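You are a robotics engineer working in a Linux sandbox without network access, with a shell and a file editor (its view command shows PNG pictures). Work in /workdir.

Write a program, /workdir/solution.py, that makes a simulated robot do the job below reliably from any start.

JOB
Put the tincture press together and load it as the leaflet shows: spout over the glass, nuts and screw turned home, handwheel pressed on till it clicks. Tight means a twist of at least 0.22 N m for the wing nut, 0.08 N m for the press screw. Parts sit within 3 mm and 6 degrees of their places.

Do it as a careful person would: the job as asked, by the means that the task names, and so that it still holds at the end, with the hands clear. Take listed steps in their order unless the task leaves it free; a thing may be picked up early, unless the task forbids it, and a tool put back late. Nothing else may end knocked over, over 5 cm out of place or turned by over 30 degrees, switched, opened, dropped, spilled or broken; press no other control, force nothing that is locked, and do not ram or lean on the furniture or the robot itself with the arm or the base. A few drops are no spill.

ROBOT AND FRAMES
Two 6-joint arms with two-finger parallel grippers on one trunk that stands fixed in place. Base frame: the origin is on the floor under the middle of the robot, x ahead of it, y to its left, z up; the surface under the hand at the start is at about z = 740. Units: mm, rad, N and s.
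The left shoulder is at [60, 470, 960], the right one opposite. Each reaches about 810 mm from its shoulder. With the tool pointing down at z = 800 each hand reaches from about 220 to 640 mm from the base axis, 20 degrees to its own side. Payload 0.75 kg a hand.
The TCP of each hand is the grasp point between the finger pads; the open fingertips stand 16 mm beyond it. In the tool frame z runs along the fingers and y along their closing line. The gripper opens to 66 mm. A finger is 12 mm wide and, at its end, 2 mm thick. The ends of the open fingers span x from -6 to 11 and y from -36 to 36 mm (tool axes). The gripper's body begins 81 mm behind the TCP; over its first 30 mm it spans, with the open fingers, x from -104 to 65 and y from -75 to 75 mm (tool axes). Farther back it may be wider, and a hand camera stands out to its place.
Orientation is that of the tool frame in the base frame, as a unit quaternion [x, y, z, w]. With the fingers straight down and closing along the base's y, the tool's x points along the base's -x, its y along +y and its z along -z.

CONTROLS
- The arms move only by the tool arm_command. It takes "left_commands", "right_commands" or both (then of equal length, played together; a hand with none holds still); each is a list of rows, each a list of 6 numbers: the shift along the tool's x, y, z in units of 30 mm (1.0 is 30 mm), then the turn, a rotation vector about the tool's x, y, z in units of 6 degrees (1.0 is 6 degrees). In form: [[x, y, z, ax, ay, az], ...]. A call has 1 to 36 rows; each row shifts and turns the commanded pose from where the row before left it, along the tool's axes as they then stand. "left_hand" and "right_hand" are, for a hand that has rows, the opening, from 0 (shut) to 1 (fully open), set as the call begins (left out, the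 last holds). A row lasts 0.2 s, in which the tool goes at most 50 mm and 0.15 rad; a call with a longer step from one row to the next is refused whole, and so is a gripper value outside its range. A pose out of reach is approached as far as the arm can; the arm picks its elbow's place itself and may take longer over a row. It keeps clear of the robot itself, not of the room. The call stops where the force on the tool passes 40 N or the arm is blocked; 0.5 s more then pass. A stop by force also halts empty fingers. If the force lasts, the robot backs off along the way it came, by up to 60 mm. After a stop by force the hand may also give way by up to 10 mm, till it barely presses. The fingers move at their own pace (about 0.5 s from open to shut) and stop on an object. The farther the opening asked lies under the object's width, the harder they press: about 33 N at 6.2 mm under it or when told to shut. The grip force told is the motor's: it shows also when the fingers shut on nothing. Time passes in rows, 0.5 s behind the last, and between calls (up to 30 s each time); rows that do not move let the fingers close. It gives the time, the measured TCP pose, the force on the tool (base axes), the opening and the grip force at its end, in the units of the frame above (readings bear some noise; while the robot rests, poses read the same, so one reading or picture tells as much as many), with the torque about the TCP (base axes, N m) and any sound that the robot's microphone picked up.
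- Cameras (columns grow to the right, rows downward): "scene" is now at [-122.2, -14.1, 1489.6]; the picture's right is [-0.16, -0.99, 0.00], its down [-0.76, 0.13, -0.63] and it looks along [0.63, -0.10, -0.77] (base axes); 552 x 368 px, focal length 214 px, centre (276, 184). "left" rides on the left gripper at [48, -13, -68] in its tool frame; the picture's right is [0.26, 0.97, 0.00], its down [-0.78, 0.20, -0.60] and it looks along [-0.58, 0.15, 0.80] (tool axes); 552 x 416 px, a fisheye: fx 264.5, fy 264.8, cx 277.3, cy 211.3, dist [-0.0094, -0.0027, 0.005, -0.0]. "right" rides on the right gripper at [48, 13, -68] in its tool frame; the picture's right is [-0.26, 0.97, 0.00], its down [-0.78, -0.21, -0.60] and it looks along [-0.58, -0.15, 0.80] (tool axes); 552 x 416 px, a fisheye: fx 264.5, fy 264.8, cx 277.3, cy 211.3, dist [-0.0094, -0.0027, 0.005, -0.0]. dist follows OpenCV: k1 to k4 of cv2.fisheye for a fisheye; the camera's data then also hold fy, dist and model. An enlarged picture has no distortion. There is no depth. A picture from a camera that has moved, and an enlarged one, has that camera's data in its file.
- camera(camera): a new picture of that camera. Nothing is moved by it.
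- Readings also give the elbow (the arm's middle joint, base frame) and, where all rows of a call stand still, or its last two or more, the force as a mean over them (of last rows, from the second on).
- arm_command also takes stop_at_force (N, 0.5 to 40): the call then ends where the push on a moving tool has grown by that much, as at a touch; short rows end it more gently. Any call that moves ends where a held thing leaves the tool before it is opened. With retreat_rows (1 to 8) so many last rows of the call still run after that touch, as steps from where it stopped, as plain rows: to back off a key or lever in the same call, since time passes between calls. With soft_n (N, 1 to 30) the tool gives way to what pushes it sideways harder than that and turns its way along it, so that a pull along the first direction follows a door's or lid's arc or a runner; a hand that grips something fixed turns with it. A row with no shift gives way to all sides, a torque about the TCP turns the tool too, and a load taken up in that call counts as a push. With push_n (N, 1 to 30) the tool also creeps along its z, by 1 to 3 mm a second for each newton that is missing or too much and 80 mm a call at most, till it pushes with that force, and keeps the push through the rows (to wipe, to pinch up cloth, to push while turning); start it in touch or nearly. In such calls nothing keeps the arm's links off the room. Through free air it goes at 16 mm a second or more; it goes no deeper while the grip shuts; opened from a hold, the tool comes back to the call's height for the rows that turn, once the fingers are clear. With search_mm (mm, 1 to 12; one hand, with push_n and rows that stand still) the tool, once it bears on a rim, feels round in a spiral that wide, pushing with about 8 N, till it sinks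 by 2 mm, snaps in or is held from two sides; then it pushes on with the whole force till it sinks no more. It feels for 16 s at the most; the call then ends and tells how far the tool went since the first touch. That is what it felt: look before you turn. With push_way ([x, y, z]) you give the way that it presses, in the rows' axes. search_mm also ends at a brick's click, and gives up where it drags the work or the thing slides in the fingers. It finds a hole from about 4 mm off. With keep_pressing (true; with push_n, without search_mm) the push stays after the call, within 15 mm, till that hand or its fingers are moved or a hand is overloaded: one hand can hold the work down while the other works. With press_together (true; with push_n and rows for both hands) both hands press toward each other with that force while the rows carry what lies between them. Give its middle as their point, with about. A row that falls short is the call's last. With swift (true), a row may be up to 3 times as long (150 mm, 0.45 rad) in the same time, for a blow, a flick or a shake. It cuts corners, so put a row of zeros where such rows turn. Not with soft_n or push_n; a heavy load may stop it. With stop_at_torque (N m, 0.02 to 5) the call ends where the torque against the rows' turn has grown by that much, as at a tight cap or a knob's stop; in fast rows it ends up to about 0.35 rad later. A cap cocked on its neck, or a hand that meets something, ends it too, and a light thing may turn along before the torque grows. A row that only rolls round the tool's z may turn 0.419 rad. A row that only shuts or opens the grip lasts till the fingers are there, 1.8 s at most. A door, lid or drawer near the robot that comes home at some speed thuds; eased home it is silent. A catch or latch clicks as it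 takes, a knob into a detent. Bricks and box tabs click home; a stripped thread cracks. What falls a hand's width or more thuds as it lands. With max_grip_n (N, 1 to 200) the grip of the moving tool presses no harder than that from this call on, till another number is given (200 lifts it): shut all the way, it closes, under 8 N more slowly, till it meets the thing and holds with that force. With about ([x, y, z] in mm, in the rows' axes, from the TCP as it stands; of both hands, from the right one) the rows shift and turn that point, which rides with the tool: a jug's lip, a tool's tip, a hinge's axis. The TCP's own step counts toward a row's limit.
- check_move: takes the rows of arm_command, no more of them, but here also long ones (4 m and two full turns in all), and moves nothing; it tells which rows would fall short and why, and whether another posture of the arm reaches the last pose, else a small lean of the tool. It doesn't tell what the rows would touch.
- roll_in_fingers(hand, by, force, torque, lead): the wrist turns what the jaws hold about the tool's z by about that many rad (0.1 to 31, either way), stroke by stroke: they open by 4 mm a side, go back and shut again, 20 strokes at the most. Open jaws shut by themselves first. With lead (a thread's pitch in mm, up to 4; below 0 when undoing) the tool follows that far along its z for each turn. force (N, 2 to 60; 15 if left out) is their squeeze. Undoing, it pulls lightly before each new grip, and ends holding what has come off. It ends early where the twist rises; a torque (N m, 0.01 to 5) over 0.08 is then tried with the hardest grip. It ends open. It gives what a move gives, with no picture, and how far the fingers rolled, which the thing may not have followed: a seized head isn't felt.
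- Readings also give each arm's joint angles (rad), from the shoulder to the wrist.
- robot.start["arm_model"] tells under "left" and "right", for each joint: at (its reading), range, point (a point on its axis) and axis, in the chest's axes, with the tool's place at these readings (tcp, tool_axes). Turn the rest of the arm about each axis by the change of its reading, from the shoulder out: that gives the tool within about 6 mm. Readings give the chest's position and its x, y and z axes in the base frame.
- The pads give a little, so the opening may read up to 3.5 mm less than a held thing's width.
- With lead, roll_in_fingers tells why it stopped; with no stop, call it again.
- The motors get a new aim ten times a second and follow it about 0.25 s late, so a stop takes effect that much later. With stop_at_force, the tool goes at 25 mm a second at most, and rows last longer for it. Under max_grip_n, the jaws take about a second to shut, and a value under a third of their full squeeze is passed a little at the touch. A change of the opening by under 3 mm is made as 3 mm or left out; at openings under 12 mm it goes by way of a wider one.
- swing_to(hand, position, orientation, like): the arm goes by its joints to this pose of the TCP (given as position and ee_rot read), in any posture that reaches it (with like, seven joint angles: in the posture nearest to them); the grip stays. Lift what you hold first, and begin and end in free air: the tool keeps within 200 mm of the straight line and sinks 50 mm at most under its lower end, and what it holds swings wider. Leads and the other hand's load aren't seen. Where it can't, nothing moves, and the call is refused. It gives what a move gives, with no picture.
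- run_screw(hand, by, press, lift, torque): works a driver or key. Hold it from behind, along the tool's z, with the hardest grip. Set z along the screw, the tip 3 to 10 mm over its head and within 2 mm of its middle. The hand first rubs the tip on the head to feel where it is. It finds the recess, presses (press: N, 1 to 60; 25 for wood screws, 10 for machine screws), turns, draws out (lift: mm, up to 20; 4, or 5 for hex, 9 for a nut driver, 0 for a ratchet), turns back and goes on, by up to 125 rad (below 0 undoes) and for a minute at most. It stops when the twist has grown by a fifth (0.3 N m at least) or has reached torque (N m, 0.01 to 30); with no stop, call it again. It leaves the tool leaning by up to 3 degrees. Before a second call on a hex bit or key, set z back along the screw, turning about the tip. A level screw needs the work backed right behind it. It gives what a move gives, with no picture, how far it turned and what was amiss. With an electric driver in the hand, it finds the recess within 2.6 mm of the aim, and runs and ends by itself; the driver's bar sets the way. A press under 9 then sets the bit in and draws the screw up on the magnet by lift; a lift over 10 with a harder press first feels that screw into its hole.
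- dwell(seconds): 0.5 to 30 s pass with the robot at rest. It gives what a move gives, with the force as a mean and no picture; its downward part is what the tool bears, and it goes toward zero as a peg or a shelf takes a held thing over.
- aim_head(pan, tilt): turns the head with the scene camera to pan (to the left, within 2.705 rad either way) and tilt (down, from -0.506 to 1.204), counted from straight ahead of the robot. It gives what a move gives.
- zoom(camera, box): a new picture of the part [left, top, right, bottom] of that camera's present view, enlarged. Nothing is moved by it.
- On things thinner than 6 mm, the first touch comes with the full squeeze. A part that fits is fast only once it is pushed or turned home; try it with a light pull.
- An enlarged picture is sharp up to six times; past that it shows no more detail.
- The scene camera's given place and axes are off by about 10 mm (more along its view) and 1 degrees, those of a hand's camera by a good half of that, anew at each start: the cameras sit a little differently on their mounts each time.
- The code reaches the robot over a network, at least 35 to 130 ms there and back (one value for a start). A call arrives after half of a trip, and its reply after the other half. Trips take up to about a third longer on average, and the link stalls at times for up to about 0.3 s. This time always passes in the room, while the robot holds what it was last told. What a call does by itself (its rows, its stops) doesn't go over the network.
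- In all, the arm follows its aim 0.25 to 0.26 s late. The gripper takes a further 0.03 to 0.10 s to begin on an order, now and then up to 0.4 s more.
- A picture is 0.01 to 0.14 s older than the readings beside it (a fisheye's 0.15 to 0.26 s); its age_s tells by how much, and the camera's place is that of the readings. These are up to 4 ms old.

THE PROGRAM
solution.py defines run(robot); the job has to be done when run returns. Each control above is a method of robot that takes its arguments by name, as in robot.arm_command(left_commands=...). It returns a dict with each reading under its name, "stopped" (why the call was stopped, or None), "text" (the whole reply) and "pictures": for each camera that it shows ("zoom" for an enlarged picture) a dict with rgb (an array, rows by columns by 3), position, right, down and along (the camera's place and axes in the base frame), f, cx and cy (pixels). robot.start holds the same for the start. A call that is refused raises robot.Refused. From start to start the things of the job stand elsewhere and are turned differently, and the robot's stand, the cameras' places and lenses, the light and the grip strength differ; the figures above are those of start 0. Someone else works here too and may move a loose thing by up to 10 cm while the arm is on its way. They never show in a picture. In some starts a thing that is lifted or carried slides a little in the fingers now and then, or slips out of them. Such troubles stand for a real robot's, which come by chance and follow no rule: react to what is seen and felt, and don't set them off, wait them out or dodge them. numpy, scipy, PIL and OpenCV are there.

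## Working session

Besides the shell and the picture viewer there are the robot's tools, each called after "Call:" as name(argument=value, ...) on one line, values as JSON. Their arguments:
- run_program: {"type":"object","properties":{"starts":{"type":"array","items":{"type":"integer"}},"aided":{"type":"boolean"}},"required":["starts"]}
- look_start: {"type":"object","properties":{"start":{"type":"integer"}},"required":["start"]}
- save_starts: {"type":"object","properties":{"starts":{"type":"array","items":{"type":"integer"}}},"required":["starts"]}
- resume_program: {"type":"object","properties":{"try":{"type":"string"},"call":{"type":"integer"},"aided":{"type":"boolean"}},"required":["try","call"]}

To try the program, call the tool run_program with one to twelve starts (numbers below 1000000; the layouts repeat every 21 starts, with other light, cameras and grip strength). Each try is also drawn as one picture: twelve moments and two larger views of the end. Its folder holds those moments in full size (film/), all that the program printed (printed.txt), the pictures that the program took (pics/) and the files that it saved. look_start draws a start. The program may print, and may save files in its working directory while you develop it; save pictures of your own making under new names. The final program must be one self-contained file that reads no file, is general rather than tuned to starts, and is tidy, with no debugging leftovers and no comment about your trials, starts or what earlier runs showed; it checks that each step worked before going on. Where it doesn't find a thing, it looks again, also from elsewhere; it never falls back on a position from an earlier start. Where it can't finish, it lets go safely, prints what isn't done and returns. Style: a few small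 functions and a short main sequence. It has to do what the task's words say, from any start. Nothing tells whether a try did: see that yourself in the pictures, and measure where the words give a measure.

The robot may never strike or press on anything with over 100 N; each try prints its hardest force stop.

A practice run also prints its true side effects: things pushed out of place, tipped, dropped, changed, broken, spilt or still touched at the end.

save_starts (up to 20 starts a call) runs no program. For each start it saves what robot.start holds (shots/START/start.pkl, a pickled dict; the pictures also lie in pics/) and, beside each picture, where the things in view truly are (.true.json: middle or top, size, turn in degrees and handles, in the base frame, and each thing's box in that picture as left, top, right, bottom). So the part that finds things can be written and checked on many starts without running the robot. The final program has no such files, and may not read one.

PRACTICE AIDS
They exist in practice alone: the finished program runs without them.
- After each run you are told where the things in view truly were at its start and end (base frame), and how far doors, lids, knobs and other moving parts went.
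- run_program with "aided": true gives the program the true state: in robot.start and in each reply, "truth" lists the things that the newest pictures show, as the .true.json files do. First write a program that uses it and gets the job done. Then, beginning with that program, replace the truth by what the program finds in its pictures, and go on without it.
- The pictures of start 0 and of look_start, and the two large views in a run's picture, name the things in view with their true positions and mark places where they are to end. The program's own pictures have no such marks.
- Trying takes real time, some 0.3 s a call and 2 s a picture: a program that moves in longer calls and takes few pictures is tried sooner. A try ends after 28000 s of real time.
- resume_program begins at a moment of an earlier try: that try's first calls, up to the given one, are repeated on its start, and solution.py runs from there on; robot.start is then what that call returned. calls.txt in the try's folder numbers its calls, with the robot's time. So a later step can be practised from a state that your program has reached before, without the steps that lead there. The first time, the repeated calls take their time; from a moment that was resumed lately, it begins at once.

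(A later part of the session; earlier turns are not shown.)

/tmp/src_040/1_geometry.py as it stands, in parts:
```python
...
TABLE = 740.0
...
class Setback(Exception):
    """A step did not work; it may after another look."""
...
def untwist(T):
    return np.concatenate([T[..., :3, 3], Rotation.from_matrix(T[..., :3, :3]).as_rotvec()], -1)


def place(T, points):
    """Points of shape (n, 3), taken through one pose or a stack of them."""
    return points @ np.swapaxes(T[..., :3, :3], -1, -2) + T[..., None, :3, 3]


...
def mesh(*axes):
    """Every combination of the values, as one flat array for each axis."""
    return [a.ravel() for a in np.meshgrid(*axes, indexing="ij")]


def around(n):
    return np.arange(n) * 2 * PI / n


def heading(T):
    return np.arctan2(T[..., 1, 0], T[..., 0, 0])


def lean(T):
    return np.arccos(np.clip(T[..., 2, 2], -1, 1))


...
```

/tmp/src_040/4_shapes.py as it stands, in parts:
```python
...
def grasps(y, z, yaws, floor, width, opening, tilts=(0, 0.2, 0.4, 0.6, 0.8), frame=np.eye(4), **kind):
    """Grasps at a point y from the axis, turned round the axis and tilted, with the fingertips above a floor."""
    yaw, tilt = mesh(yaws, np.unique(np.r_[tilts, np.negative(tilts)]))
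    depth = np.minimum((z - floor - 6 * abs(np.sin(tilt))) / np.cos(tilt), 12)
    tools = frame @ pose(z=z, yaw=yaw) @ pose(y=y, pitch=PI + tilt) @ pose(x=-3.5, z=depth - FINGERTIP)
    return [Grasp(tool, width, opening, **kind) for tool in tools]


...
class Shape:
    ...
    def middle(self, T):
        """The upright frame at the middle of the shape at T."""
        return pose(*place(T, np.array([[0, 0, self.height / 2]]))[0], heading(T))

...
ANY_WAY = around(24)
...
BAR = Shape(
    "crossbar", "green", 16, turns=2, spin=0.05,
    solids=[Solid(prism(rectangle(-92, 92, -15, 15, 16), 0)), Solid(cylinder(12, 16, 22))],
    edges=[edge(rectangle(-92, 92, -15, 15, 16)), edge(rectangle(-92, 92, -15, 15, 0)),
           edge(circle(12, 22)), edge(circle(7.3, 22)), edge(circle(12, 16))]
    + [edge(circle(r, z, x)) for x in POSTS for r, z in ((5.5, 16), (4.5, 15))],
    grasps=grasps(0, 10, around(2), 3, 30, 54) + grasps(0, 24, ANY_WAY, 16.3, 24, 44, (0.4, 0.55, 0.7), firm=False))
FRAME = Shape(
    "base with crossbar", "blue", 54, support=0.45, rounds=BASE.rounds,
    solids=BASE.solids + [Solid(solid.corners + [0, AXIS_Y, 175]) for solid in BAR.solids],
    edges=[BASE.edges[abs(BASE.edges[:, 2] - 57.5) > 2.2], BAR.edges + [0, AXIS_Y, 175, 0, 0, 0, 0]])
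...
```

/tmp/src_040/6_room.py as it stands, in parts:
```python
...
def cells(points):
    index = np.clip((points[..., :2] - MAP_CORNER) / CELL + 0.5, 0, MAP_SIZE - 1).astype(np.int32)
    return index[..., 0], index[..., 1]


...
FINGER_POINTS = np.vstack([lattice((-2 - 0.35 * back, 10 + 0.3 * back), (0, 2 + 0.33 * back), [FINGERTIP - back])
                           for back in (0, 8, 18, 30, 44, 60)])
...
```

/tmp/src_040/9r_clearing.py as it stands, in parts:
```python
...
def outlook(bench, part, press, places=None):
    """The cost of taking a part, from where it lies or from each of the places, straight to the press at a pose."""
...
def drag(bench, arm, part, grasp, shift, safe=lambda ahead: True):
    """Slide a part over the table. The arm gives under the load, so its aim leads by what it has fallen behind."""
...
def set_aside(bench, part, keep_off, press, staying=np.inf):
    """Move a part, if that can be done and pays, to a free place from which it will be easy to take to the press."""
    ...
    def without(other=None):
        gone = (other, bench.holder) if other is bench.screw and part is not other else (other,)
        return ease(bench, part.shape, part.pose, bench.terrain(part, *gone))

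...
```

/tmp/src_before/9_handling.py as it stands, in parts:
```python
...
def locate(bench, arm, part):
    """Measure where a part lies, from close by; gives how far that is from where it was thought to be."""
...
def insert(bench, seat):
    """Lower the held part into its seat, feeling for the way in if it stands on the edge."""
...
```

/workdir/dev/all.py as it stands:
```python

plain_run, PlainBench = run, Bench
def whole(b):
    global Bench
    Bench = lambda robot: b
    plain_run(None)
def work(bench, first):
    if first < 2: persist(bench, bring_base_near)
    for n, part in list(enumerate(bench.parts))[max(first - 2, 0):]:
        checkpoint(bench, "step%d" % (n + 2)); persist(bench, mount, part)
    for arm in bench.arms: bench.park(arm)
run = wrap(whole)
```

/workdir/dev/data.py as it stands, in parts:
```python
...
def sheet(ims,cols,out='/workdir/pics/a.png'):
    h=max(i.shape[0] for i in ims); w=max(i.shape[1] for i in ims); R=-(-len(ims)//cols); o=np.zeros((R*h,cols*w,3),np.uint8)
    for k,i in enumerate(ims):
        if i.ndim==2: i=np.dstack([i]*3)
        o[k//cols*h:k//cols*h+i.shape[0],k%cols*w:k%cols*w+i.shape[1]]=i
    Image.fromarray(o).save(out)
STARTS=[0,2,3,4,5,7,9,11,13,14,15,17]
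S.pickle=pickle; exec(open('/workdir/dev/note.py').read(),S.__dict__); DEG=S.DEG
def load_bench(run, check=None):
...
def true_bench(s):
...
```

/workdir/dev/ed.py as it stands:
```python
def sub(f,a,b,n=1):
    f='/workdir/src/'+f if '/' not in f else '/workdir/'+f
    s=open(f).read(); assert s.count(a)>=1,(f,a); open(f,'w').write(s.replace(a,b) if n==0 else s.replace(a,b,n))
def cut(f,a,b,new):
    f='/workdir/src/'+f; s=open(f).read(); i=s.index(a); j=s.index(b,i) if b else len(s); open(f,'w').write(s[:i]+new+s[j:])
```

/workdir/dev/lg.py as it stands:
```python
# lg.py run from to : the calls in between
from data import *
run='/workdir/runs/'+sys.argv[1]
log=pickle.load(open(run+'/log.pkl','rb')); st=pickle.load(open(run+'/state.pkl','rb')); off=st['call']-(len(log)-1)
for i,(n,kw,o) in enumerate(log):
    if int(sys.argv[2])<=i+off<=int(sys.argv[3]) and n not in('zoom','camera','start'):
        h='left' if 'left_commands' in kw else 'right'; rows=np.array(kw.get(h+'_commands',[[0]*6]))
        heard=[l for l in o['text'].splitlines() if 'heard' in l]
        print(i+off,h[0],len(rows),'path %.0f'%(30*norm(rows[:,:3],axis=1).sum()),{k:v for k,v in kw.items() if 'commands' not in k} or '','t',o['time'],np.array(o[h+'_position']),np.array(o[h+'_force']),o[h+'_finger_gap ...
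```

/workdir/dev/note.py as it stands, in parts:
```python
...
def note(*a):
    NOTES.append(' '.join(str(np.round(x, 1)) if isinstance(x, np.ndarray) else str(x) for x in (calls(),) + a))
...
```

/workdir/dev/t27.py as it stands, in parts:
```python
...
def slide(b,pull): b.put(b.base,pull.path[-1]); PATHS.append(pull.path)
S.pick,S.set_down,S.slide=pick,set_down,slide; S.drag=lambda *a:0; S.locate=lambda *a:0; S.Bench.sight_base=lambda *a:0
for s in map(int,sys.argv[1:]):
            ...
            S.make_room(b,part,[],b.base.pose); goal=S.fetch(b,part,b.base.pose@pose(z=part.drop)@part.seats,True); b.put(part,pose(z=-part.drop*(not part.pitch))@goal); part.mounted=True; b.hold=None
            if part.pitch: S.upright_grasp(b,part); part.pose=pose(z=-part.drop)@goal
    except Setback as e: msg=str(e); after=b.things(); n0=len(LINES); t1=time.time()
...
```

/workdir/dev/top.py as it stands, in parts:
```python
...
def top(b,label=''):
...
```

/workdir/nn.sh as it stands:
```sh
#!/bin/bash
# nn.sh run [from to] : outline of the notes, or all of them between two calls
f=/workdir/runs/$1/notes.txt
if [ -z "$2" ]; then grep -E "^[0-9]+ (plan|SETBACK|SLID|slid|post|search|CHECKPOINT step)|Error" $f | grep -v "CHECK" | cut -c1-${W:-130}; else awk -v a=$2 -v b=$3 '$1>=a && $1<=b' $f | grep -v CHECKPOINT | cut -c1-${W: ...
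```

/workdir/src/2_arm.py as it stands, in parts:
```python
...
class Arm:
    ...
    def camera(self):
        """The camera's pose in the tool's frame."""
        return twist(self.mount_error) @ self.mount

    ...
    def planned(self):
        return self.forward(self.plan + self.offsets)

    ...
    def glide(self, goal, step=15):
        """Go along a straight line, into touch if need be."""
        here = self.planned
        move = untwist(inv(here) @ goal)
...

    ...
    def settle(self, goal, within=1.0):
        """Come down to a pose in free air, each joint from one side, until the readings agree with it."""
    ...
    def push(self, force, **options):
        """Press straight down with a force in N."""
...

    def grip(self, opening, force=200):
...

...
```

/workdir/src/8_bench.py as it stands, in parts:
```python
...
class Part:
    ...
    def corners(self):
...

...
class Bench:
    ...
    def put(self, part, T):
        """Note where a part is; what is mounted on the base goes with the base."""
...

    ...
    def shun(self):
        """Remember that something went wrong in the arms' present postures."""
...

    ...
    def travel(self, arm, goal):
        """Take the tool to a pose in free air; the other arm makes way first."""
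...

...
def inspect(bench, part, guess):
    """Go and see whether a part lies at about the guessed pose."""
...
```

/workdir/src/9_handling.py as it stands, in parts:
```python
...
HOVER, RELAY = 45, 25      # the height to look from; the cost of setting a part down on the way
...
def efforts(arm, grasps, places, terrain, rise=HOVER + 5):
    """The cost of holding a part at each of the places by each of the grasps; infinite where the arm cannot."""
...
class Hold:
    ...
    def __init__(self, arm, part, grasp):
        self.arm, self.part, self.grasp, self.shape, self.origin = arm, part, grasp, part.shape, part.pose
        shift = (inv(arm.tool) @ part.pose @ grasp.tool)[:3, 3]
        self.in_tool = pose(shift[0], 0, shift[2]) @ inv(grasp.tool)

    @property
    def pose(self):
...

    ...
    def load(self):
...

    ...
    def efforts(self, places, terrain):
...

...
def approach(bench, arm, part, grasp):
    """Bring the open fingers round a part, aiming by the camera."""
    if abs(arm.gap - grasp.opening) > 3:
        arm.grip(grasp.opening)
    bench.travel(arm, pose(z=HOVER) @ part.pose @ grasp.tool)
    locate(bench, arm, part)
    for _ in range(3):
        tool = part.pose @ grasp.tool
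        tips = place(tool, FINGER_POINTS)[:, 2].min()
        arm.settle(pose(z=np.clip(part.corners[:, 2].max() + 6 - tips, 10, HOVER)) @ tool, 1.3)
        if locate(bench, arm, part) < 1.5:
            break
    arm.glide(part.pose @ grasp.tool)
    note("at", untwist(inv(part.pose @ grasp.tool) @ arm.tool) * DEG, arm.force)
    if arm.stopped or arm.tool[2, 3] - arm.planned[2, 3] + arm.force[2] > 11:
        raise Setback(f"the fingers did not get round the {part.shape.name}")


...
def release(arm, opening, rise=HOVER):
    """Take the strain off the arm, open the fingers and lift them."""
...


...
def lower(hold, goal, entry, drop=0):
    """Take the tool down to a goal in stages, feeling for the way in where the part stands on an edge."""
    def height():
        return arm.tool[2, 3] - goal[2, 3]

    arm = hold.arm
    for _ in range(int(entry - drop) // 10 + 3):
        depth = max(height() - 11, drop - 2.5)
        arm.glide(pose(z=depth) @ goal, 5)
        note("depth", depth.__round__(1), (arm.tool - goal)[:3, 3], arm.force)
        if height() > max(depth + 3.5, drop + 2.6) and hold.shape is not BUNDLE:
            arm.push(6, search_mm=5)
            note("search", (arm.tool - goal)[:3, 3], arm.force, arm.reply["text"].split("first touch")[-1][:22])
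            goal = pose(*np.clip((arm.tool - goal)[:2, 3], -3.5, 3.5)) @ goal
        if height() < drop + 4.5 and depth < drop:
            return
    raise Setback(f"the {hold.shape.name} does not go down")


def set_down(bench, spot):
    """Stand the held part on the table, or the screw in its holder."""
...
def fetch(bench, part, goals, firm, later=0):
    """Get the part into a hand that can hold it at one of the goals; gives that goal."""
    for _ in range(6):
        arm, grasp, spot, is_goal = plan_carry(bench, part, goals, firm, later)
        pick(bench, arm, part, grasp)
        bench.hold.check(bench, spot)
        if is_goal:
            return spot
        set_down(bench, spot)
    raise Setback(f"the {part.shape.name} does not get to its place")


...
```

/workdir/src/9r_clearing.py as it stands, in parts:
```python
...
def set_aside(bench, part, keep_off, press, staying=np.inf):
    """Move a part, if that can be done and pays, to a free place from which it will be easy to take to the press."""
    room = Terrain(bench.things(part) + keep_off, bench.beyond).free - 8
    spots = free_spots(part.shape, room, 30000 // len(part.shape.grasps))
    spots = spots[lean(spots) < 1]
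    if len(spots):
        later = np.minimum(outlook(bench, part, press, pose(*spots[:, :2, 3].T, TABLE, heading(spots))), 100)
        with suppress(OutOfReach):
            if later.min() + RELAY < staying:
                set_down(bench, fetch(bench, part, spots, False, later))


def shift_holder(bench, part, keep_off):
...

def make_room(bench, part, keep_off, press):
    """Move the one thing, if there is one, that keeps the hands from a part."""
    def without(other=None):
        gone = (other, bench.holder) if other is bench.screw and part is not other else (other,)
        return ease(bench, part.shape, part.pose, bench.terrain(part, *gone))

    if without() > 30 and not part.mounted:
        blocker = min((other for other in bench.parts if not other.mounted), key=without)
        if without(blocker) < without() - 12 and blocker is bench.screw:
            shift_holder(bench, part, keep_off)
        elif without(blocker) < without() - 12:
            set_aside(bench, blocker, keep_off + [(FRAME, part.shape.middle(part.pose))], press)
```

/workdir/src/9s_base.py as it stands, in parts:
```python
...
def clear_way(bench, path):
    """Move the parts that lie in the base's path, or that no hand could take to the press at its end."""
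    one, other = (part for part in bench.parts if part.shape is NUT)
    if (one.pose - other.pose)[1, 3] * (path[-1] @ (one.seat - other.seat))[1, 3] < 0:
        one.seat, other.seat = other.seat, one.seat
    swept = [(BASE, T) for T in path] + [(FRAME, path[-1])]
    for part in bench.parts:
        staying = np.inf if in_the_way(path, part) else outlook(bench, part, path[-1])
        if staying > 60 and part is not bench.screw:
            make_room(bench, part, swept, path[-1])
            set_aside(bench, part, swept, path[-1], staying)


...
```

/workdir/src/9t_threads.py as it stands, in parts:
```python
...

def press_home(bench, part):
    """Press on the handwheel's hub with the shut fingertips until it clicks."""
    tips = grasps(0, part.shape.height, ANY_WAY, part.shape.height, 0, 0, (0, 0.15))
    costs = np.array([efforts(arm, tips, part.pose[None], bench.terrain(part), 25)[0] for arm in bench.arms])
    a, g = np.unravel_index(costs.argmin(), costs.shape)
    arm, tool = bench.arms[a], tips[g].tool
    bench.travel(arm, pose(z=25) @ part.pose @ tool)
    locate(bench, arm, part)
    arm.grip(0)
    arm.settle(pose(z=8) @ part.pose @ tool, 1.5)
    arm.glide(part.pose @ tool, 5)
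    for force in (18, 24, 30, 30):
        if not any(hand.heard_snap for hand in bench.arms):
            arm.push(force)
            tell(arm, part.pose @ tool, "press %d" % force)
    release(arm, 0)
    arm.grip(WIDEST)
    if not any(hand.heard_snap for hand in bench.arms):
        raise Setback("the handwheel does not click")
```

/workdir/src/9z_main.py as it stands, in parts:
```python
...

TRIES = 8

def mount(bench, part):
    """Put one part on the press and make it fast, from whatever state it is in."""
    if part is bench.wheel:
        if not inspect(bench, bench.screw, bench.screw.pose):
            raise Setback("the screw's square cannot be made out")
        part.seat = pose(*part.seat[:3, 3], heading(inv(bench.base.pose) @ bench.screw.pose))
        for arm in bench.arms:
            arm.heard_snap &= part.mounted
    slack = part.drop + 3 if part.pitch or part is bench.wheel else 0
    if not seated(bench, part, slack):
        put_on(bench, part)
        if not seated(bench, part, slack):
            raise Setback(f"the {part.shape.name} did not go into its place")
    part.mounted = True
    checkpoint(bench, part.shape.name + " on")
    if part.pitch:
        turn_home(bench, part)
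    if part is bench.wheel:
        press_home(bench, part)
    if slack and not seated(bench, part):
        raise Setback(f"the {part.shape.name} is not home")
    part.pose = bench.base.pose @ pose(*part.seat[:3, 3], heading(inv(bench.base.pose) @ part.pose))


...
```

```bash
cd /workdir; python3 dev/lg.py 040_start52 958 963 | cut -c1-220; W=150 ./nn.sh 040_start53 222 400 | cut -c1-130
```

```text
958 r 10 path 55  t 2355.1 [213.2 -22.9 785.7] [0.5 0.3 2.4] 65.9  
959 r 10 path 53  t 2357.7 [212.8 -22.4 787.9] [1.2 1.9 2.7] 65.9  
960 r 10 path 53  t 2360.3 [213.9 -22.2 786. ] [0.8 1.3 2.9] 65.9  
962 r 5 path 19  t 2361.6 [213.3 -22.9 783.5] [ 0.4 -1.8  2.1] 65.9  
963 l 3 path 0 {'max_grip_n': 200, 'left_hand': 1.0} t 2363.0 [ 275.5  479.1 1079.3] [ 0.8  0.1 -0.6] 65.8  
222 measure glass left 0.86 [-0.4  0.   0.2 -0.1  0.1  0. ] 
222 SITS glass [0.4 0.  0.1 0. ] 0.0
222 SITS glass [0.4 0.  0.1 0. ] 0.0
222 SITS pan [332.1  50.3   0.3 125.4] -54.3
222 plan pan left [579.  115.4] goal [ 371.1 -143.4  796.1] cost 46+24+0 tilt 0.60
225 measure pan left 0.85 [ 1.  -1.3 -0.7 -0.1  0.1 -2.4] 
229 measure pan left 0.77 [ 0.6  0.6 -0.4  0.1 -0.1 -0.5] 
230 at [-1.  -2.  -2.9  0.6  0.  -0.3] [ 1.2 -1.2  1.9]
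233 hand pan 0.61 gap 3.3 [ 1.8  0.4  1.6  0.7 -0.4  0.7]
235 hand pan 0.71 gap 3.3 [1.7 0.1 3.2 1.1 0.7 1.2]
236 measure base left 0.65 [-0.3 -0.2 -0.5  0.   0.1  0.1] 
236 off [ 5.4 -1.   4.5 -1.7 -2.  -0.9]
239 hand pan 0.63 gap 3.3 [ 2.2 -0.4  3.4  0.7  0.4  0.4]
240 measure base left 0.68 [-0.2  0.2 -0.2 -0.   0.1  0.2] 
240 off [0.5 1.1 0.3 0.2 0.  0.5]
241 depth -2.5 [ 0.6 -3.7  5.8] [0.1 1.2 0.8]
242 search [ 1.2 -1.9 -2.2] [ 6.9 -9.   3.9] : [0.0, 1.4, -2.9]
246 measure base left 0.90 [ 0.4 -0.6  0.4 -0.1 -0.  -0.4] 
247 measure pan left 0.62 [-0.2 -0.2  0.3  0.  -0.   0.1] 
247 SITS pan [ 1.7 -2.   3.2  2. ] -2.0
250 measure base right 0.83 [ 1.2  1.3 -0.6 -0.  -0.3 -0.1] 
251 measure pan right 0.95 [ 0.9 -0.7  2.5 -0.1 -0.1  0.8] 
251 measure pan right 0.95 [ 0.  -0.   0.1 -0.1 -0.1  0. ] 
251 SITS pan [0.9 0.5 2.9 1.3] 0.5
251 SETBACK the pan did not go into its place
256 SITS pan [0.9 0.5 2.9 1.3] 0.5
258 measure base right 0.86 [-0.9 -0.7  0.9  0.   0.   0.1] 
259 measure pan right 0.78 [ 0.2  0.4  0.7 -0.3 -0.2  0.3] 
259 measure pan right 0.78 [ 0.   0.  -0.  -0.4 -0.3  0.1] 
259 SITS pan [0.6 1.2 2.1 0.9] 1.2
259 plan pan right [ 371.6 -144. ] goal [ 371.  -143.5  796. ] cost 7+4+0 tilt 0.04
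262 measure pan right 0.73 [ 0.3  0.  -1.4 -0.6 -0.7  0.7] 
264 measure pan right 0.75 [ 0.2 -0.  -0.4 -0.4 -0.5 -0.2] 
265 at [ 1.5  0.1  1.  -0.1  0.1  0.1] [1.2 0.9 3.2]
268 hand pan 0.81 gap 3.1 [-1.7  0.1 -0.4 -0.4  0.4 -2.9]
270 hand pan 0.77 gap 3.1 [-1.8  0.1  0.1 -0.6  0.5 -2.9]
271 measure base right 0.73 [-0.1  0.3  0.9  0.   0.   0. ] 
271 off [ 1.4  0.5 11.5 -0.2 -0.4 -0.1]
276 hand pan 0.83 gap 3.1 [-1.7  0.2  0.2 -0.6  0.5 -2.9]
277 measure base right 0.80 [-0.2  0.3 -0.3  0.   0.  -0. ] 
277 off [-0.3 -0.4  0.6 -0.2  0.2  0.3]
278 depth -2.5 [ 0.7  0.3 -0.9] [ 0.8 -0.1  2. ]
282 measure base right 0.84 [ 0.3 -0.1  0.1  0.  -0.2 -0. ] 
283 measure pan right 0.75 [ 0.5  0.7 -0.4 -0.2  0.  -0.5] 
283 SITS pan [ 0.3 -1.1  0.6  0.2] -1.1
283 SITS pan [ 0.3 -1.1  0.6  0.2] -1.1
283 SITS disc [177.4  55.1   0.2   0. ] -59.1
283 plan disc right [450.5  14.4] goal [ 370.9 -144.   800.8] cost 23+40+0 tilt 0.60
287 measure disc right 0.98 [ 0.7 -0.1 -2.4  0.   0.  -0. ] 
291 measure disc right 0.98 [-0.1  0.   0.  -0.   0.  -0. ] 
292 at [ 0.4  0.5  0.1  0.1 -0.1  0.2] [-3.8 -7.   3.1]
295 hand disc 1.00 gap 56.4 [-0.9 -0.1 -0.9 -0.1  0.1  0.2]
297 hand disc 1.00 gap 56.4 [-0.9 -0.  -0.8 -0.   0.1  0.3]
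298 measure base right 0.90 [ 0.3  1.  -1.6 -0.1  0.1  0.1] 
298 off [-1.1 -1.8 14.3 -0.3 -0.1 -0.2]
302 hand disc 0.98 gap 56.4 [-0.9  0.  -0.8  0.1  0.1  0.3]
303 measure base right 0.89 [-0.5  0.2  0.3  0.   0.1 -0. ] 
303 off [ 0.6 -0.6  0.6  0.  -0.2  0.1]
304 depth 3.6 [0.  0.4 4.5] [-2.6 -3.9  1.1]
305 depth -2.5 [ 0.2  0.6 -0.5] [-1.1 -1.7  4.3]
309 measure base right 0.86 [ 0.2 -0.3 -0.2 -0.  -0.1  0. ] 
310 measure disc right 0.92 [-0.6  0.8  0.2 -0.1  0.2  0. ] 
310 SITS disc [ 0.5 -0.4  0.1  0. ] -0.4
310 SITS disc [ 0.5 -0.4  0.1  0. ] -0.4
310 SITS sleeve [272.6  56.2   1.3   0. ] -60.2
310 plan sleeve right [432.7 120.5] goal [ 370.3 -144.8  799.3] cost 20+9+0 tilt 0.50
313 measure sleeve right 0.88 [-3.1 -0.2 -2.4 -0.   0.1  0. ] 
317 measure sleeve right 0.81 [-0.5 -0.5  0.1 -0.   0.2  0. ] 
318 at [ 1.   0.2 -1.1 -0.3  0.1 -0.4] [0.9 0.6 2.8]
321 hand sleeve 0.66 gap 4.8 [-1.5 -0.8 -2.3 -1.1 -1.7 -0.3]
323 hand sleeve 0.48 gap 4.4 [-1.3 -1.2 -2.3 -1.3  0.8 -0.4]
324 measure base right 0.81 [ 0.4 -1.1  0.8  0.1 -0.1 -0.1] 
324 off [ 2.5  0.7 18.9  2.3 -1.4 -0.2]
328 hand sleeve 0.56 gap 4.2 [-1.2 -1.3 -2.7 -1.   2.6 -0.6]
329 measure base right 0.83 [-0.3 -0.3 -0.3 -0.   0.   0.1] 
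329 off [ 0.2  2.7  2.   1.9 -0.4  0.5]
334 hand sleeve 0.57 gap 4.1 [-1.  -1.3 -2.9 -0.5  4.3 -0.5]
335 measure base right 0.85 [-0.1  0.1 -0.  -0.  -0.  -0.1] 
335 off [-0.1  2.1  0.5  1.6  0.   0.2]
336 depth 3.6 [ 0.7  2.3 12.5] [-3.4 -5.5 16.8]
337 search [ 4.3  4.4 12.1] [0.8 6.5 7.4] : [4.3, 2.1, 0.1]
338 depth 1.1 [ 4.6  1.5 12.6] [-3.4  1.8 24. ]
339 search [ 6.4  6.9 13. ] [-2.6 -7.6  6.4] : [2.2, 5.1, 0.2]
340 depth 2.0 [ 2.4  5.8 10.1] [-1.1 -4.3 22.4]
341 search [ 5.8 10.4 11.7] [-2.1  3.7 10.1] : [3.0, 3.9, 0.7]
342 depth 0.7 [ 2.   3.  11.2] [ 0.4  5.3 15.3]
343 search [ 4.6 -6.9 11.7] [3.  5.6 6.9] : [2.3, -9.2, 1.0]
343 SETBACK the sleeve does not go down
345 hand sleeve 0.75 gap 2.8 [-1.1 -0.6 -5.3 -0.4  8.1 -0.6]
354 measure sleeve right 1.00 [ 0.9  0.6 -1.8 -0.5 -0.1  0. ] 
359 SITS sleeve [250.7  57.8   0.6   0. ] -61.8
359 plan sleeve right [348.  105.7] goal [ 371.1 -143.7  799.8] cost 7+12+0 tilt 0.49
362 measure sleeve right 0.93 [-0.2 -0.2 -1.  -0.1  0.   0. ] 
367 measure sleeve right 0.79 [ 0.1  0.2  0.6 -0.  -0.  -0. ] 
368 at [ 1.7 -0.5 -0.2 -0.   0.4 -0.2] [0.6 1.  2.7]
371 hand sleeve 0.73 gap 4.6 [-2.  -1.2 -1.9 -0.8 -0.7 -0.2]
373 hand sleeve 0.70 gap 4.6 [-2.1 -1.1 -1.7 -0.7 -1.4 -0.3]
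374 measure base right 0.80 [ 0.2  1.2 -1.  -0.   0.2  0.1] 
374 off [-1.5 -2.1 14.8 -1.   0.2 -0.5]
379 hand sleeve 0.65 gap 4.6 [-2.1 -1.2 -2.  -0.5 -1.2 -0.4]
380 measure base right 0.79 [-0.2 -0.1 -0.2 -0.   0.1  0. ] 
380 off [-0.6  0.3  0.7  0.3  0.   0.1]
381 depth 3.7 [0.3 1.2 4.7] [1.9 0.9 2.1]
382 depth -2.5 [0.8 1.4 2. ] [1.6 0.4 7. ]
386 measure base right 0.78 [ 0.1 -0.3  0.4 -0.1  0.1  0.1] 
387 measure sleeve right 0.28 [  1.8  -0.1 -10.6  -0.1   0.2  -0. ] 
387 SETBACK the sleeve is not where it was
394 measure base right 0.90 [ 0.4 -0.5  0.3  0.1 -0.1 -0.2] 
395 measure sleeve right 0.84 [ 0.1  3.7 -2.5  0.7  0.   0. ] 
395 measure sleeve right 0.86 [-0.2  0.6 -0.1  0.6  0.1  0. ] 
395 SITS sleeve [ 2.5 -0.8  1.5  0. ] -0.8
395 SITS sleeve [ 2.5 -0.8  1.5  0. ] -0.8
395 SITS bundle [174.   65.8   0.4   0. ] -69.8
395 plan bundle right [231.3 -39.1] goal [ 370.2 -143.3  851.3] cost 1+0+0 tilt 0.01
397 measure bundle right 0.90 [-1.5  0.4 -2.4  0.1  0.3 -0. ] 
399 measure bundle right 0.93 [-0.  -0.  -0.1  0.1  0.1 -0. ] 
400 at [-0.6 -1.5 -0.7  0.1  0.2 -0.1] [-0.2  0.3  2.3]
```

```bash
cd /workdir; python3 - <<'E'
import pickle,glob,re,collections
L=pickle.load(open('runs/040_start52/log.pkl','rb'))
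print(L[962][2]['text'][:900]); print(L[962][1])
c=collections.Counter()
for d in glob.glob('runs/040_*'):
    for n,kw,o in pickle.load(open(d+'/log.pkl','rb'))[1:]:
        if n=='arm_command':
            c[re.sub(r'-?\d+\.?\d*','N',o['text'].splitlines()[0])[:150]]+=1
for k,v in c.most_common(30): print(v,k)
E
W=150 ./nn.sh 040_start52 953 990 | cut -c1-130
```

```text
time: 2361.6
left_position: [275.4, 479.1, 1079.3]
left_ee_rot: [0.019, 0.999, 0.022, -0.023]
left_force: [-0.4, 0.1, -0.8]
left_torque: [0.0, 0.0, -0.01]
left_finger_gap: 23.9
left_grasp_force: 0.0
left_joint angles: [0.0, -0.443, 0.0, 1.941, -0.045, 1.689, -0.042]
left_elbow: [-15.0, 469.9, 1257.0]
right_position: [213.3, -22.9, 783.5]
right_ee_rot: [0.98, -0.179, -0.086, 0.005]
right_force: [0.4, -1.8, 2.1]
right_torque: [0.0, -0.1, -0.06]
right_finger_gap: 65.9
right_grasp_force: 0.1
right_joint angles: [1.171, 0.688, 0.0, 1.501, 0.194, 1.009, -1.717]
right_elbow: [152.0, -252.0, 1153.9]
right hand out of reach, approached as far as the arm can: row 2 (row 2: the arm would meet the robot's body; short by 7.0 mm and 0.0 rad)
right joints allow a turn about the tool's z of: [0.0, -0.698]
chest position: [-0.0, -0.1, 959.9]
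chest axes: [[1.0, 0.0, 0.0], [0.0, 1.0, 0.0], [0.0, 0.0, 1.0]]
{'right_commands': [[0.023481842870153948, -0.000999190251665875, 0.12451168712140467, 0.00034245359120895207, 0.0005086832165869692, -5.057229950612189e-05], [0.043326519262813196, -0.004099774217814911, 0.25299408012823504, 0.0006661407623654393, 0.0013794561819673319, 5.530709648797484e-05], [0.03461960251902501, -0.003045822573296538, 0.1868242949869985, 0.000523038003412357, 0.0009829326302768096, 0.00012329394695068983], [0.00807636616855684, -0.0009248040903271951, 0.06289784788947751, 0.0001659512762887433, 0.0004319750791825823, 7.361056354093009e-05], [0.0, 0.0, 0.0, 0.0, 0.0, 0.0]]}
6596 time: N
953 measure press screw right 0.83 [   0.    -0.4   -1.4    0.     0.1 -178.9] [79.6 78.7 66.7 66.7 63.9]
953 measure press screw right 0.83 [ 0.  -0.1 -0.3 -0.1 -0.   0.2] 
953 SITS handwheel [284.3 236.9   0.2  10.8] -240.9
953 plan handwheel right [219.7 -22.1] goal [ 422.7 -221.5  982.6] cost 7+2+0 tilt 0.20
956 measure handwheel right 0.84 [ 2.4  2.2  2.   0.1  0.  -0.3] 
961 measure handwheel right 0.77 [-0.3 -0.1  0.2 -0.1  0.  -0.1] 
962 at [ -0.7  -0.6 -19.    0.1   0.1   0.4] [ 0.4 -1.8  2.1]
962 SETBACK the fingers did not get round the handwheel
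969 measure base right 0.85 [ 1.5  1.2 -0.1  0.2 -0.2 -0.1] 
970 measure press screw right 0.81 [ -0.4  -0.4   0.5  -0.2  -0.1 179.1] [78.1 78.1 71.8 71.8 70.9]
970 measure press screw right 0.81 [-0.4 -0.2  0.1 -0.1  0.2  0.1] 
970 SITS handwheel [288.7 233.6   0.4  10.2] -237.6
970 plan handwheel right [218.3 -19.5] goal [ 422.7 -222.4  982.6] cost 9+2+0 tilt 0.20
973 measure handwheel right 0.82 [ 0.4 -0.1 -0.8  0.1 -0.   0.2] 
977 measure handwheel right 0.83 [-0.3  0.4  0.   0.1 -0.  -0. ] 
978 at [-0.7  0.1  0.1  0.1 -0.1  0. ] [0.1 0.8 2.1]
981 hand handwheel 0.81 gap 56.8 [ 0.2 -0.2 -1.4  0.6  0.4  0.2]
983 hand handwheel 0.91 gap 56.8 [ 0.  -0.2 -1.4  0.9  0.3  0.2]
984 measure base right 0.92 [-0.9 -1.5 -0.1 -0.1  0.1  0.4] 
984 off [-4.9 -0.3 12.7  0.7  0.3 -0.7]
987 hand handwheel 0.91 gap 56.8 [ 0.1 -0.2 -1.4  0.9  0.3  0.2]
988 measure base right 0.89 [-0.1  0.3 -0.4  0.  -0.1 -0.1] 
988 off [ 0.2  0.7  1.1 -0.1  0.1  0.1]
989 depth 2.1 [ 0.7 -0.4  5.4] [ 1.3 -0.8  4.7]
```

```bash
cd /workdir; cp -r src /tmp/src_pre41; cat > /tmp/e1.py <<'E'
import sys; sys.path.insert(0,'/workdir/dev')
from ed import *
# 1 lying nut
sub('9_handling.py','''        shift = (inv(arm.tool) @ part.pose @ grasp.tool)[:3, 3]
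        self.in_tool = pose(shift[0], 0, shift[2]) @ inv(grasp.tool)
''','''        found = inv(arm.tool) @ part.pose
        self.in_tool = pose(y=-(found @ grasp.tool)[1, 3]) @ found      # the fingers centre it
''')
sub('9_handling.py','''    """Bring the open fingers round a part, aiming by the camera."""
    if abs''','''    """Bring the open fingers round a part, aiming by the camera. They do not follow the roll of one that lies."""
    def aim():
        return part.shape.middle(part.pose) @ from_middle if lean(part.pose) > 1 else part.pose @ grasp.tool

    from_middle = inv(part.shape.middle(part.pose)) @ part.pose @ grasp.tool
    if abs''')
sub('9_handling.py','''    bench.travel(arm, pose(z=HOVER) @ part.pose @ grasp.tool)
    locate(bench, arm, part)
    for _ in range(3):
        tool = part.pose @ grasp.tool
        tips = place(tool, FINGER_POINTS)[:, 2].min()
        arm.settle(pose(z=np.clip(part.corners[:, 2].max() + 6 - tips, 10, HOVER)) @ tool, 1.3)
        if locate(bench, arm, part) < 1.5:
            break
    arm.glide(part.pose @ grasp.tool)
    note("at", untwist(inv(part.pose @ grasp.tool) @ arm.tool) * DEG, arm.force)
    if arm.stopped or arm.tool[2, 3] - arm.planned[2, 3] + arm.force[2] > 11:''','''    bench.travel(arm, pose(z=HOVER) @ aim())
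    locate(bench, arm, part)
    for _ in range(3):
        tips = place(aim(), FINGER_POINTS)[:, 2].min()
        arm.settle(pose(z=np.clip(part.corners[:, 2].max() + 6 - tips, 10, HOVER)) @ aim(), 1.3)
        if locate(bench, arm, part) < 1.5:
            break
    arm.glide(aim())
    note("at", untwist(inv(aim()) @ arm.tool) * DEG, arm.force)
    if arm.stopped or arm.tool[2, 3] - arm.planned[2, 3] + arm.force[2] > 15:''')
# 3 wheel
sub('9_handling.py','''    arm = hold.arm
    for _ in range(int(entry - drop) // 10 + 3):''','''    arm, meant = hold.arm, goal[:2, 3]
    for _ in range(int(entry - drop) // 10 + 3):''')
sub('9_handling.py','''        if height() < drop + 4.5 and depth < drop:
            return
''','''        if norm(arm.tool[:2, 3] - meant) > 8:
            break
        if height() < drop + 4.5 and depth < drop:
            return
''')
sub('9t_threads.py','''        if not any(hand.heard_snap for hand in bench.arms):
            arm.push(force)''','''        if not any(hand.heard_snap for hand in bench.arms) and norm((arm.tool - part.pose @ tool)[:3, 3]) < 6:
            arm.push(force)''')
sub('9t_threads.py','''def press_home(bench, part):''','''def read_square(bench):
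    """Turn the handwheel's seat to the screw's square, once two looks in a row agree on it."""
    screw, wheel = bench.screw, bench.wheel
    for _ in range(4):
        before = screw.pose
        if inspect(bench, screw, before) and np.cos(4 * heading(inv(before) @ screw.pose)) > 0.85:
            wheel.seat = pose(*wheel.seat[:3, 3], heading(inv(bench.base.pose) @ screw.pose))
            return
        bench.shun()
    raise Setback("the screw's square cannot be made out")


def press_home(bench, part):''')
sub('9z_main.py','''    if part is bench.wheel:
        if not inspect(bench, bench.screw, bench.screw.pose):
            raise Setback("the screw's square cannot be made out")
        part.seat = pose(*part.seat[:3, 3], heading(inv(bench.base.pose) @ bench.screw.pose))
        for arm in bench.arms:
            arm.heard_snap &= part.mounted
''','''    if part is bench.wheel and not part.mounted:
        read_square(bench)
        for arm in bench.arms:
            arm.heard_snap = False
''')
sub('9z_main.py','TRIES = 8','TRIES = 10')
# 4
sub('9s_base.py','''    for _ in range(6):
        if shortfall''','''    for _ in range(10):
        if shortfall''')
# set_aside only to better places
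sub('9r_clearing.py','''        later = np.minimum(outlook(bench, part, press, pose(*spots[:, :2, 3].T, TABLE, heading(spots))), 100)
        with suppress(OutOfReach):
            if later.min() + RELAY < staying:
                set_down(bench, fetch(bench, part, spots, False, later))
''','''        later = np.minimum(outlook(bench, part, press, pose(*spots[:, :2, 3].T, TABLE, heading(spots))), 100)
        better = later + RELAY < staying
        with suppress(OutOfReach):
            if better.any():
                set_down(bench, fetch(bench, part, spots[better], False, later[better]))
''')
sub('9s_base.py','''else outlook(bench, part, path[-1])''','''else min(outlook(bench, part, path[-1]), 100)''')
# 2 far bar
sub('4_shapes.py','''    grasps=grasps(0, 10, around(2), 3, 30, 54) + grasps(0, 24, ANY_WAY, 16.3, 24, 44, (0.4, 0.55, 0.7), firm=False))''',
'''    grasps=grasps(0, 10, around(2), 3, 30, 54))''')
sub('9r_clearing.py','''def make_room(bench, part, keep_off, press):
    """Move the one thing, if there is one, that keeps the hands from a part."""
''','''def draw_near(bench, bar):
    """Draw the crossbar by its bushing, which is too low to carry it by, to where a hand can take it across."""
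    terrain, pinches = bench.terrain(bar), grasps(0, 24, ANY_WAY, 16.3, 24, 44, (0.2, 0.4, 0.55, 0.7))
    far, way = mesh((0, 30, 50, 70, 100, 130), around(24))
    paths = pose(np.outer(far * np.cos(way), (0.3, 0.6, 1)), np.outer(far * np.sin(way), (0.3, 0.6, 1))) @ bar.pose
    room = terrain.free[cells(place(paths, BAR.cloud))].min((1, 2))
    later = far / 20 + np.min([efforts(arm, BAR.grasps, paths[:, -1], terrain) for arm in bench.arms], (0, 2))
    later[room < min(room[0], 12)] = np.inf
    costs = np.array([efforts(arm, pinches, paths[:, -1], terrain) for arm in bench.arms])
    costs = np.maximum(costs, costs[:, :1]) / 2 + later[:, None]
    a, n, g = np.unravel_index(costs.argmin(), costs.shape)
    note("plan draw", bench.arms[a].name, bar.pose[:2, 3], paths[n, -1, :2, 3], "cost %.0f later %.0f now %.0f" % (costs.min(), later[n], later[0]))
    if costs.min() < later[0]:
        drag(bench, bench.arms[a], bar, pinches[g], (paths[n, -1] - bar.pose)[:2, 3])
        bench.put(bar, paths[n, -1])
        locate(bench, bench.arms[a], bar)


def make_room(bench, part, keep_off, press):
    """Move the one thing, if there is one, that keeps the hands from a part; the crossbar may just lie too far."""
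''')
sub('9r_clearing.py','''            set_aside(bench, blocker, keep_off + [(FRAME, part.shape.middle(part.pose))], press)
''','''            set_aside(bench, blocker, keep_off + [(FRAME, part.shape.middle(part.pose))], press)
        if part is bench.bar and without() > 40:
            draw_near(bench, part)
''')
E
python3 /tmp/e1.py; sed -i 's/if part.pitch: S.upright_grasp(b,part); part.pose/if part.pitch: part.pose/' dev/t27.py; ./build.sh note.py tell.py all.py; cd dev; (time python3 t27.py 16 13) 2>&1 | cut -c1-250; python3 - <<'E'
import pickle
for s in (16,13):
    print(*[l for l in pickle.load(open('/tmp/plan%d.pkl'%s,'rb'))[3] if l.startswith('plan')],sep='\n'); print()
E
```

```text
1927 solution.py
16 no hand can take the crossbar there [] 106+0s aside 15 carries 0 slides 2 [] ["slide 130 ('r', '35+8', [-50.0, -122.0]) [ 361. -128.] turn -32 short -37"]
13 ok [] 35+4s aside 8 carries 11 slides 2 ['plan holder [-18. -31.] 32.196460042909294 inf'] ["slide 252 ('l', '99+8', [-100.0, 100.0]) [370. 118.] turn -46 short -6"]

real	2m26.152s
user	2m23.956s
sys	0m2.339s
plan sleeve left [350. 316.] goal [282.  90. 740.] cost 0+0+7 tilt 0.00
plan plate right [361.  23.] goal [ 402. -286.  740.] cost 2+2+0 tilt 0.20
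plan draw left [ 681. -192.] [ 681. -192.] cost inf later inf now inf
plan wing nut right [ 289. -152.] goal [ 302. -312.  742.] cost 16+18+6 tilt 0.65
plan wing nut right [373. -51.] goal [ 592. -286.  743.] cost 18+39+6 tilt 0.45
plan draw left [ 681. -192.] [ 681. -192.] cost inf later inf now inf
plan draw left [ 681. -192.] [ 681. -192.] cost inf later inf now inf
plan glass right [269.   5.] goal [350. -72. 748.] cost 0+5+0 tilt 0.00
plan pan left [516. 256.]  [388.  48. 740.] cost 0+0+31 tilt 0.00
plan pan right [388.  48.] goal [ 366. -154.  796.] cost 3+3+0 tilt 0.00
plan disc left [395. 212.] goal [ 366. -154.  800.] cost 7+26+0 tilt 0.60
plan sleeve right [282.  90.] goal [ 366. -154.  800.] cost 5+3+0 tilt 0.00
plan bundle left [351. 415.] goal [ 366. -154.  852.] cost 10+17+0 tilt 0.80
plan plate right [ 402. -286.] goal [ 366. -154.  850.] cost 0+0+0 tilt 0.00
plan draw left [ 681. -192.] [ 681. -192.] cost inf later inf now inf

plan draw left [645. 116.] [645. 116.] cost inf later inf now inf
plan wing nut left [393. -43.] goal [582. 286. 744.] cost 12+27+1 tilt 0.30
plan holder [-18. -31.] 32.196460042909294 inf
plan press screw right [567. -89.] goal [ 549. -120.  748.] cost 7+5+0 tilt 0.40
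plan wing nut right [532.   2.]  [366. -44. 744.] cost 27+25+45 tilt 0.45
plan wing nut left [366. -44.] goal [500. 370. 742.] cost 3+2+6 tilt 0.20
plan draw left [645. 116.] [584. 151.] cost 24 later 16 now inf
plan crossbar left [584. 151.] goal [562. 202. 740.] cost 13+6+2 tilt 0.40
plan glass left [469. 499.] goal [361. 175. 748.] cost 0+5+0 tilt 0.00
plan pan left [624. 426.] goal [374.  92. 796.] cost 11+7+0 tilt 0.40
plan disc left [328. 272.] goal [374.  92. 800.] cost 6+16+0 tilt 0.00
plan sleeve left [401. 398.] goal [374.  92. 800.] cost 0+2+0 tilt 0.00
plan bundle left [445. 303.] goal [374.  92. 852.] cost 0+0+0 tilt 0.00
plan plate right [ 419. -231.] goal [374.  92. 850.] cost 7+10+0 tilt 0.60
plan crossbar left [562. 202.] goal [374.  92. 915.] cost 2+0+0 tilt 0.00
plan wing nut left [582. 286.] goal [300.  80. 939.] cost 0+1+0 tilt 0.00
plan wing nut left [500. 370.] goal [448. 104. 939.] cost 2+3+0 tilt 0.20
plan press screw right [ 549. -120.] goal [374.  92. 893.] cost 10+10+0 tilt 0.80
plan handwheel right [ 452. -117.] goal [374.  92. 983.] cost 11+15+0 tilt 0.80
```

Call:
save_starts(starts=[20])

```text
shots/20: start.pkl, pics/000_scene.true.json, pics/000_right.true.json, pics/000_left.true.json
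```

```bash
cd /workdir/dev; cat top.py; cat > t54.py <<'E'
from data import *
from top import top
import re
s=int(sys.argv[1]); b=true_bench(s); bar=b.bar
if len(sys.argv)>2: b.put(b.base,pose(361,-128,TABLE,heading(b.base.pose)-0.56))
terrain=b.terrain(bar); pinches=grasps(0, 24, ANY_WAY, 16.3, 24, 44, (0.2,0.4, 0.55, 0.7))
far, way = mesh((0, 30, 50, 70, 100, 130,160), around(24))
paths = pose(np.outer(far * np.cos(way), (0.3, 0.6, 1)), np.outer(far * np.sin(way), (0.3, 0.6, 1))) @ bar.pose
room = terrain.free[cells(place(paths, BAR.cloud))].min((1, 2))
later = np.min([efforts(arm, BAR.grasps, paths[:, -1], terrain) for arm in b.arms], (0, 2))
costs = np.array([efforts(arm, pinches, paths[:, -1], terrain) for arm in b.arms]).min((0,2))
np.set_printoptions(precision=0)
for a in (room,later,costs): print(a.reshape(7,24)[:,6:22].clip(0,999).astype(int))
sheet([top(b,str(s))],1)
E
python3 t54.py 16 1
```

```text
# top.py run[:checkpoint] ... : the bench from above
from data import *
def top(b,label=''):
    t=b.terrain(); h=t.levels[...,0]-TABLE
    im=np.dstack([np.full(h.shape,235)]*3).astype(np.uint8); im[b.beyond>20]=(215,215,235); im[t.unknown>TABLE]=(235,200,200); im[b.inside<0]=(150,150,150)
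    c=cv2.applyColorMap(np.uint8(np.clip(h*1.2+20,0,255)),cv2.COLORMAP_JET)[...,::-1]; im[h>0]=c[h>0]
    im=np.ascontiguousarray(im[::-1,::-1][20:-50,60:-60])
    for p in b.everything:
        if p.pose is not None:
            i,j=cells(p.pose[:3,3]); cv2.putText(im,p.shape.name.split()[-1][:5]+'?'*bool(p.lost),(int(839-j-60)+8,int(419-i-20)),0,.4,(0,0,0),1)
    cv2.putText(im,label,(4,14),0,.5,(0,0,0),1); return im
if __name__=='__main__': sheet([top(load_bench(*a.split(':')),a) for a in sys.argv[1:]],2)
[[20 20 20 20 20 20 20 20 20 20 20 20 20 20 20 20]
 [10 18 21 24 26 27 23 21 15  8  2  0  0  0  0  0]
 [ 4 16 23 26 23 20 20 21 12  0  0  0  0  0  0  0]
 [ 0 15 24 14  5  0  0  6  8  0  0  0  0  0  0  0]
 [ 0 13 12  0  0  0  0  0  0  0  0  0  0  0  0  0]
 [ 0 11  8  0  0  0  0  0  0  0  0  0  0  0  0  0]
 [ 0  8 14  0  0  0  0  0  0  0  0  0  0  0  0  0]]
[[999 999 999 999 999 999 999 999 999 999 999 999 999 999 999 999]
 [999 999 999 999 999 999 999 999 999 999 999 999 999 999 999 999]
 [999 999 999 999 999 999 999 999  38 999 999 999 999 999 999 999]
 [999 999 999 999 999 999 999 999 999  29  28 999 999 999 999 999]
 [999 999 999 999 999 999 999 999 999   8  15 999 999 999 999 999]
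 [999 999 999 999 999 999 999 999   9   2   8  68 999 999 999 999]
 [999 999 999 999 999 999 999 999   4   3   6  73 999 999 999 999]]
[[ 20  20  20  20  20  20  20  20  20  20  20  20  20  20  20  20]
 [ 46 999  46 999 999 999  43  29 999  24  19  14  12  14  16  18]
 [ 27  25  32 999 999 999 999  32  25  20  15   9  12  15  16  18]
 [999  25 999  26 999 999 999 999 999  16  12   7   8  13  16  19]
 [999  19  23  43 999 999 999 999  21   8   6   5   6  14  20 999]
 [999 999  15  12  18 999 999 999   9   2   3   5   8  16  45 999]
 [999 999  15   7  10   7 999  18   3   2   2   7  22  42 999 999]]
```

View /workdir/pics/a.png

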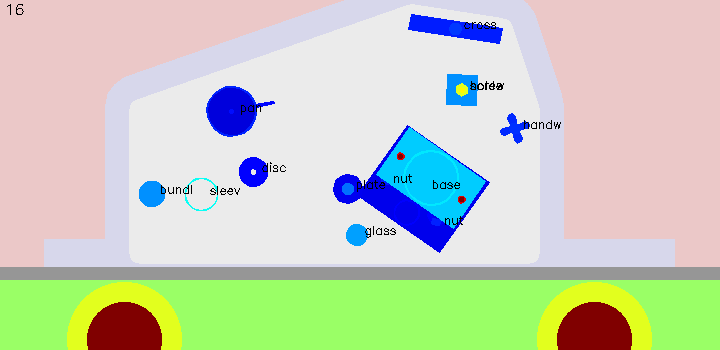

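```bash
cd /workdir; cat > /tmp/e2.py <<'E'
import sys; sys.path.insert(0,'/workdir/dev')
from ed import *
cut('9r_clearing.py','def draw_near','def make_room','''def draw_near(bench, bar):
    """Slide and turn the crossbar by its bushing, which is too low to carry it by, till a hand can take it across."""
    terrain, pinches = bench.terrain(bar), grasps(0, 24, ANY_WAY, 16.3, 24, 44, (0.2, 0.4, 0.55, 0.7))
    far, way, turn = mesh((0, 20, 45, 80, 120), around(16), (0, -0.25, 0.25, -0.5, 0.5, -0.75, 0.75))
    moves = np.array([far * np.cos(way), far * np.sin(way), 0 * far, turn])
    paths = bar.pose @ pose(*moves[..., None] * np.linspace(0, 1, 5))
    room = terrain.free[cells(place(paths, BAR.cloud))].min(-1)
    later = np.min([efforts(arm, BAR.grasps, paths[:, -1], terrain) for arm in bench.arms], (0, 2))
    later = np.where(room.min(1) >= min(room[0, 0], 10), later + far / 20 + 8 * abs(turn), np.inf)
    best = np.r_[0, np.argsort(later)[:40]]
    costs = np.array([efforts(arm, pinches, paths[best, -1], terrain) for arm in bench.arms])
    costs = np.maximum(costs, costs[:, :1]) / 2 + later[best, None]
    a, n, g = np.unravel_index(costs.argmin(), costs.shape)
    arm, end = bench.arms[a], paths[best[n], -1]
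    note("plan draw", arm.name, bar.pose[:2, 3], end[:2, 3], "turn %.2f cost %.0f later %.0f now %.0f" % (turn[best[n]], costs.min(), later[best[n]], later[0]))
    if costs.min() < later[0]:
        approach(bench, arm, bar, pinches[g])
        arm.grip(0)
        arm.glide(pose(z=2) @ end @ pinches[g].tool, 6)
        bench.put(bar, end)
        release(arm, pinches[g].opening)
        locate(bench, arm, bar)


''')
E
python3 /tmp/e2.py; sed -i 's/S.drag=lambda \*a:0;/S.drag=S.approach=S.release=S.Arm.grip=S.Arm.glide=lambda *a:0;/' dev/t27.py; ./build.sh note.py tell.py all.py; cd dev; (python3 t27.py 16 8 | cut -c1-250 & python3 t27.py 20 13 | cut -c1-250; wait); python3 - <<'E'
import pickle
for s in (16,20,13,8):
    print(*[l for l in pickle.load(open('/tmp/plan%d.pkl'%s,'rb'))[3] if l.startswith('plan') and ('draw' in l or 'crossbar' in l)],sep='\n'); print()
E
```

```text
1933 solution.py
20 ok [] 37+8s aside 8 carries 12 slides 1 [] ["slide 219 ('r', '69+16', [-230.0, -125.0]) [ 342. -110.] turn 79 short -29"]
13 ok [] 44+6s aside 7 carries 11 slides 2 ['plan holder [-18. -31.] 32.196460042909294 inf'] ["slide 264 ('l', '99+8', [-100.0, 100.0]) [370. 118.] turn -46 short -6"]
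16 no hand can take the crossbar there [] 117+0s aside 15 carries 0 slides 2 [] ["slide 130 ('r', '35+8', [-50.0, -122.0]) [ 361. -128.] turn -32 short -37"]
8 no hand can take the crossbar there [] 99+0s aside 18 carries 0 slides 2 [] ["slide 110 ('r', '43+9', [-165.0, -98.0]) [371. -47.] turn -60 short -13"]
plan draw left [ 681. -192.] [ 681. -192.] turn 0.00 cost inf later inf now inf
plan draw left [ 681. -192.] [ 681. -192.] turn 0.00 cost inf later inf now inf
plan draw left [ 681. -192.] [ 681. -192.] turn 0.00 cost inf later inf now inf
plan draw left [ 681. -192.] [ 681. -192.] turn 0.00 cost inf later inf now inf

plan draw right [ 669. -153.] [ 617. -214.] turn 0.00 cost 18 later 9 now inf
plan crossbar right [ 617. -214.] goal [ 562. -342.  740.] cost 13+3+0 tilt 0.20
plan crossbar right [ 562. -342.] goal [351. -84. 915.] cost 0+0+0 tilt 0.00

plan draw left [645. 116.] [645. 116.] turn 0.00 cost inf later inf now inf
plan draw left [645. 116.] [562. 202.] turn 0.00 cost 16 later 8 now inf
plan crossbar left [562. 202.] goal [554. 214. 740.] cost 3+0+0 tilt 0.00
plan crossbar left [554. 214.] goal [374.  92. 915.] cost 0+0+0 tilt 0.00

plan draw left [ 664. -267.] [ 664. -267.] turn 0.00 cost inf later inf now inf
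plan draw left [ 664. -267.] [ 664. -267.] turn 0.00 cost inf later inf now inf
plan draw left [ 664. -267.] [ 664. -267.] turn 0.00 cost inf later inf now inf
plan draw left [ 664. -267.] [ 664. -267.] turn 0.00 cost inf later inf now inf
```

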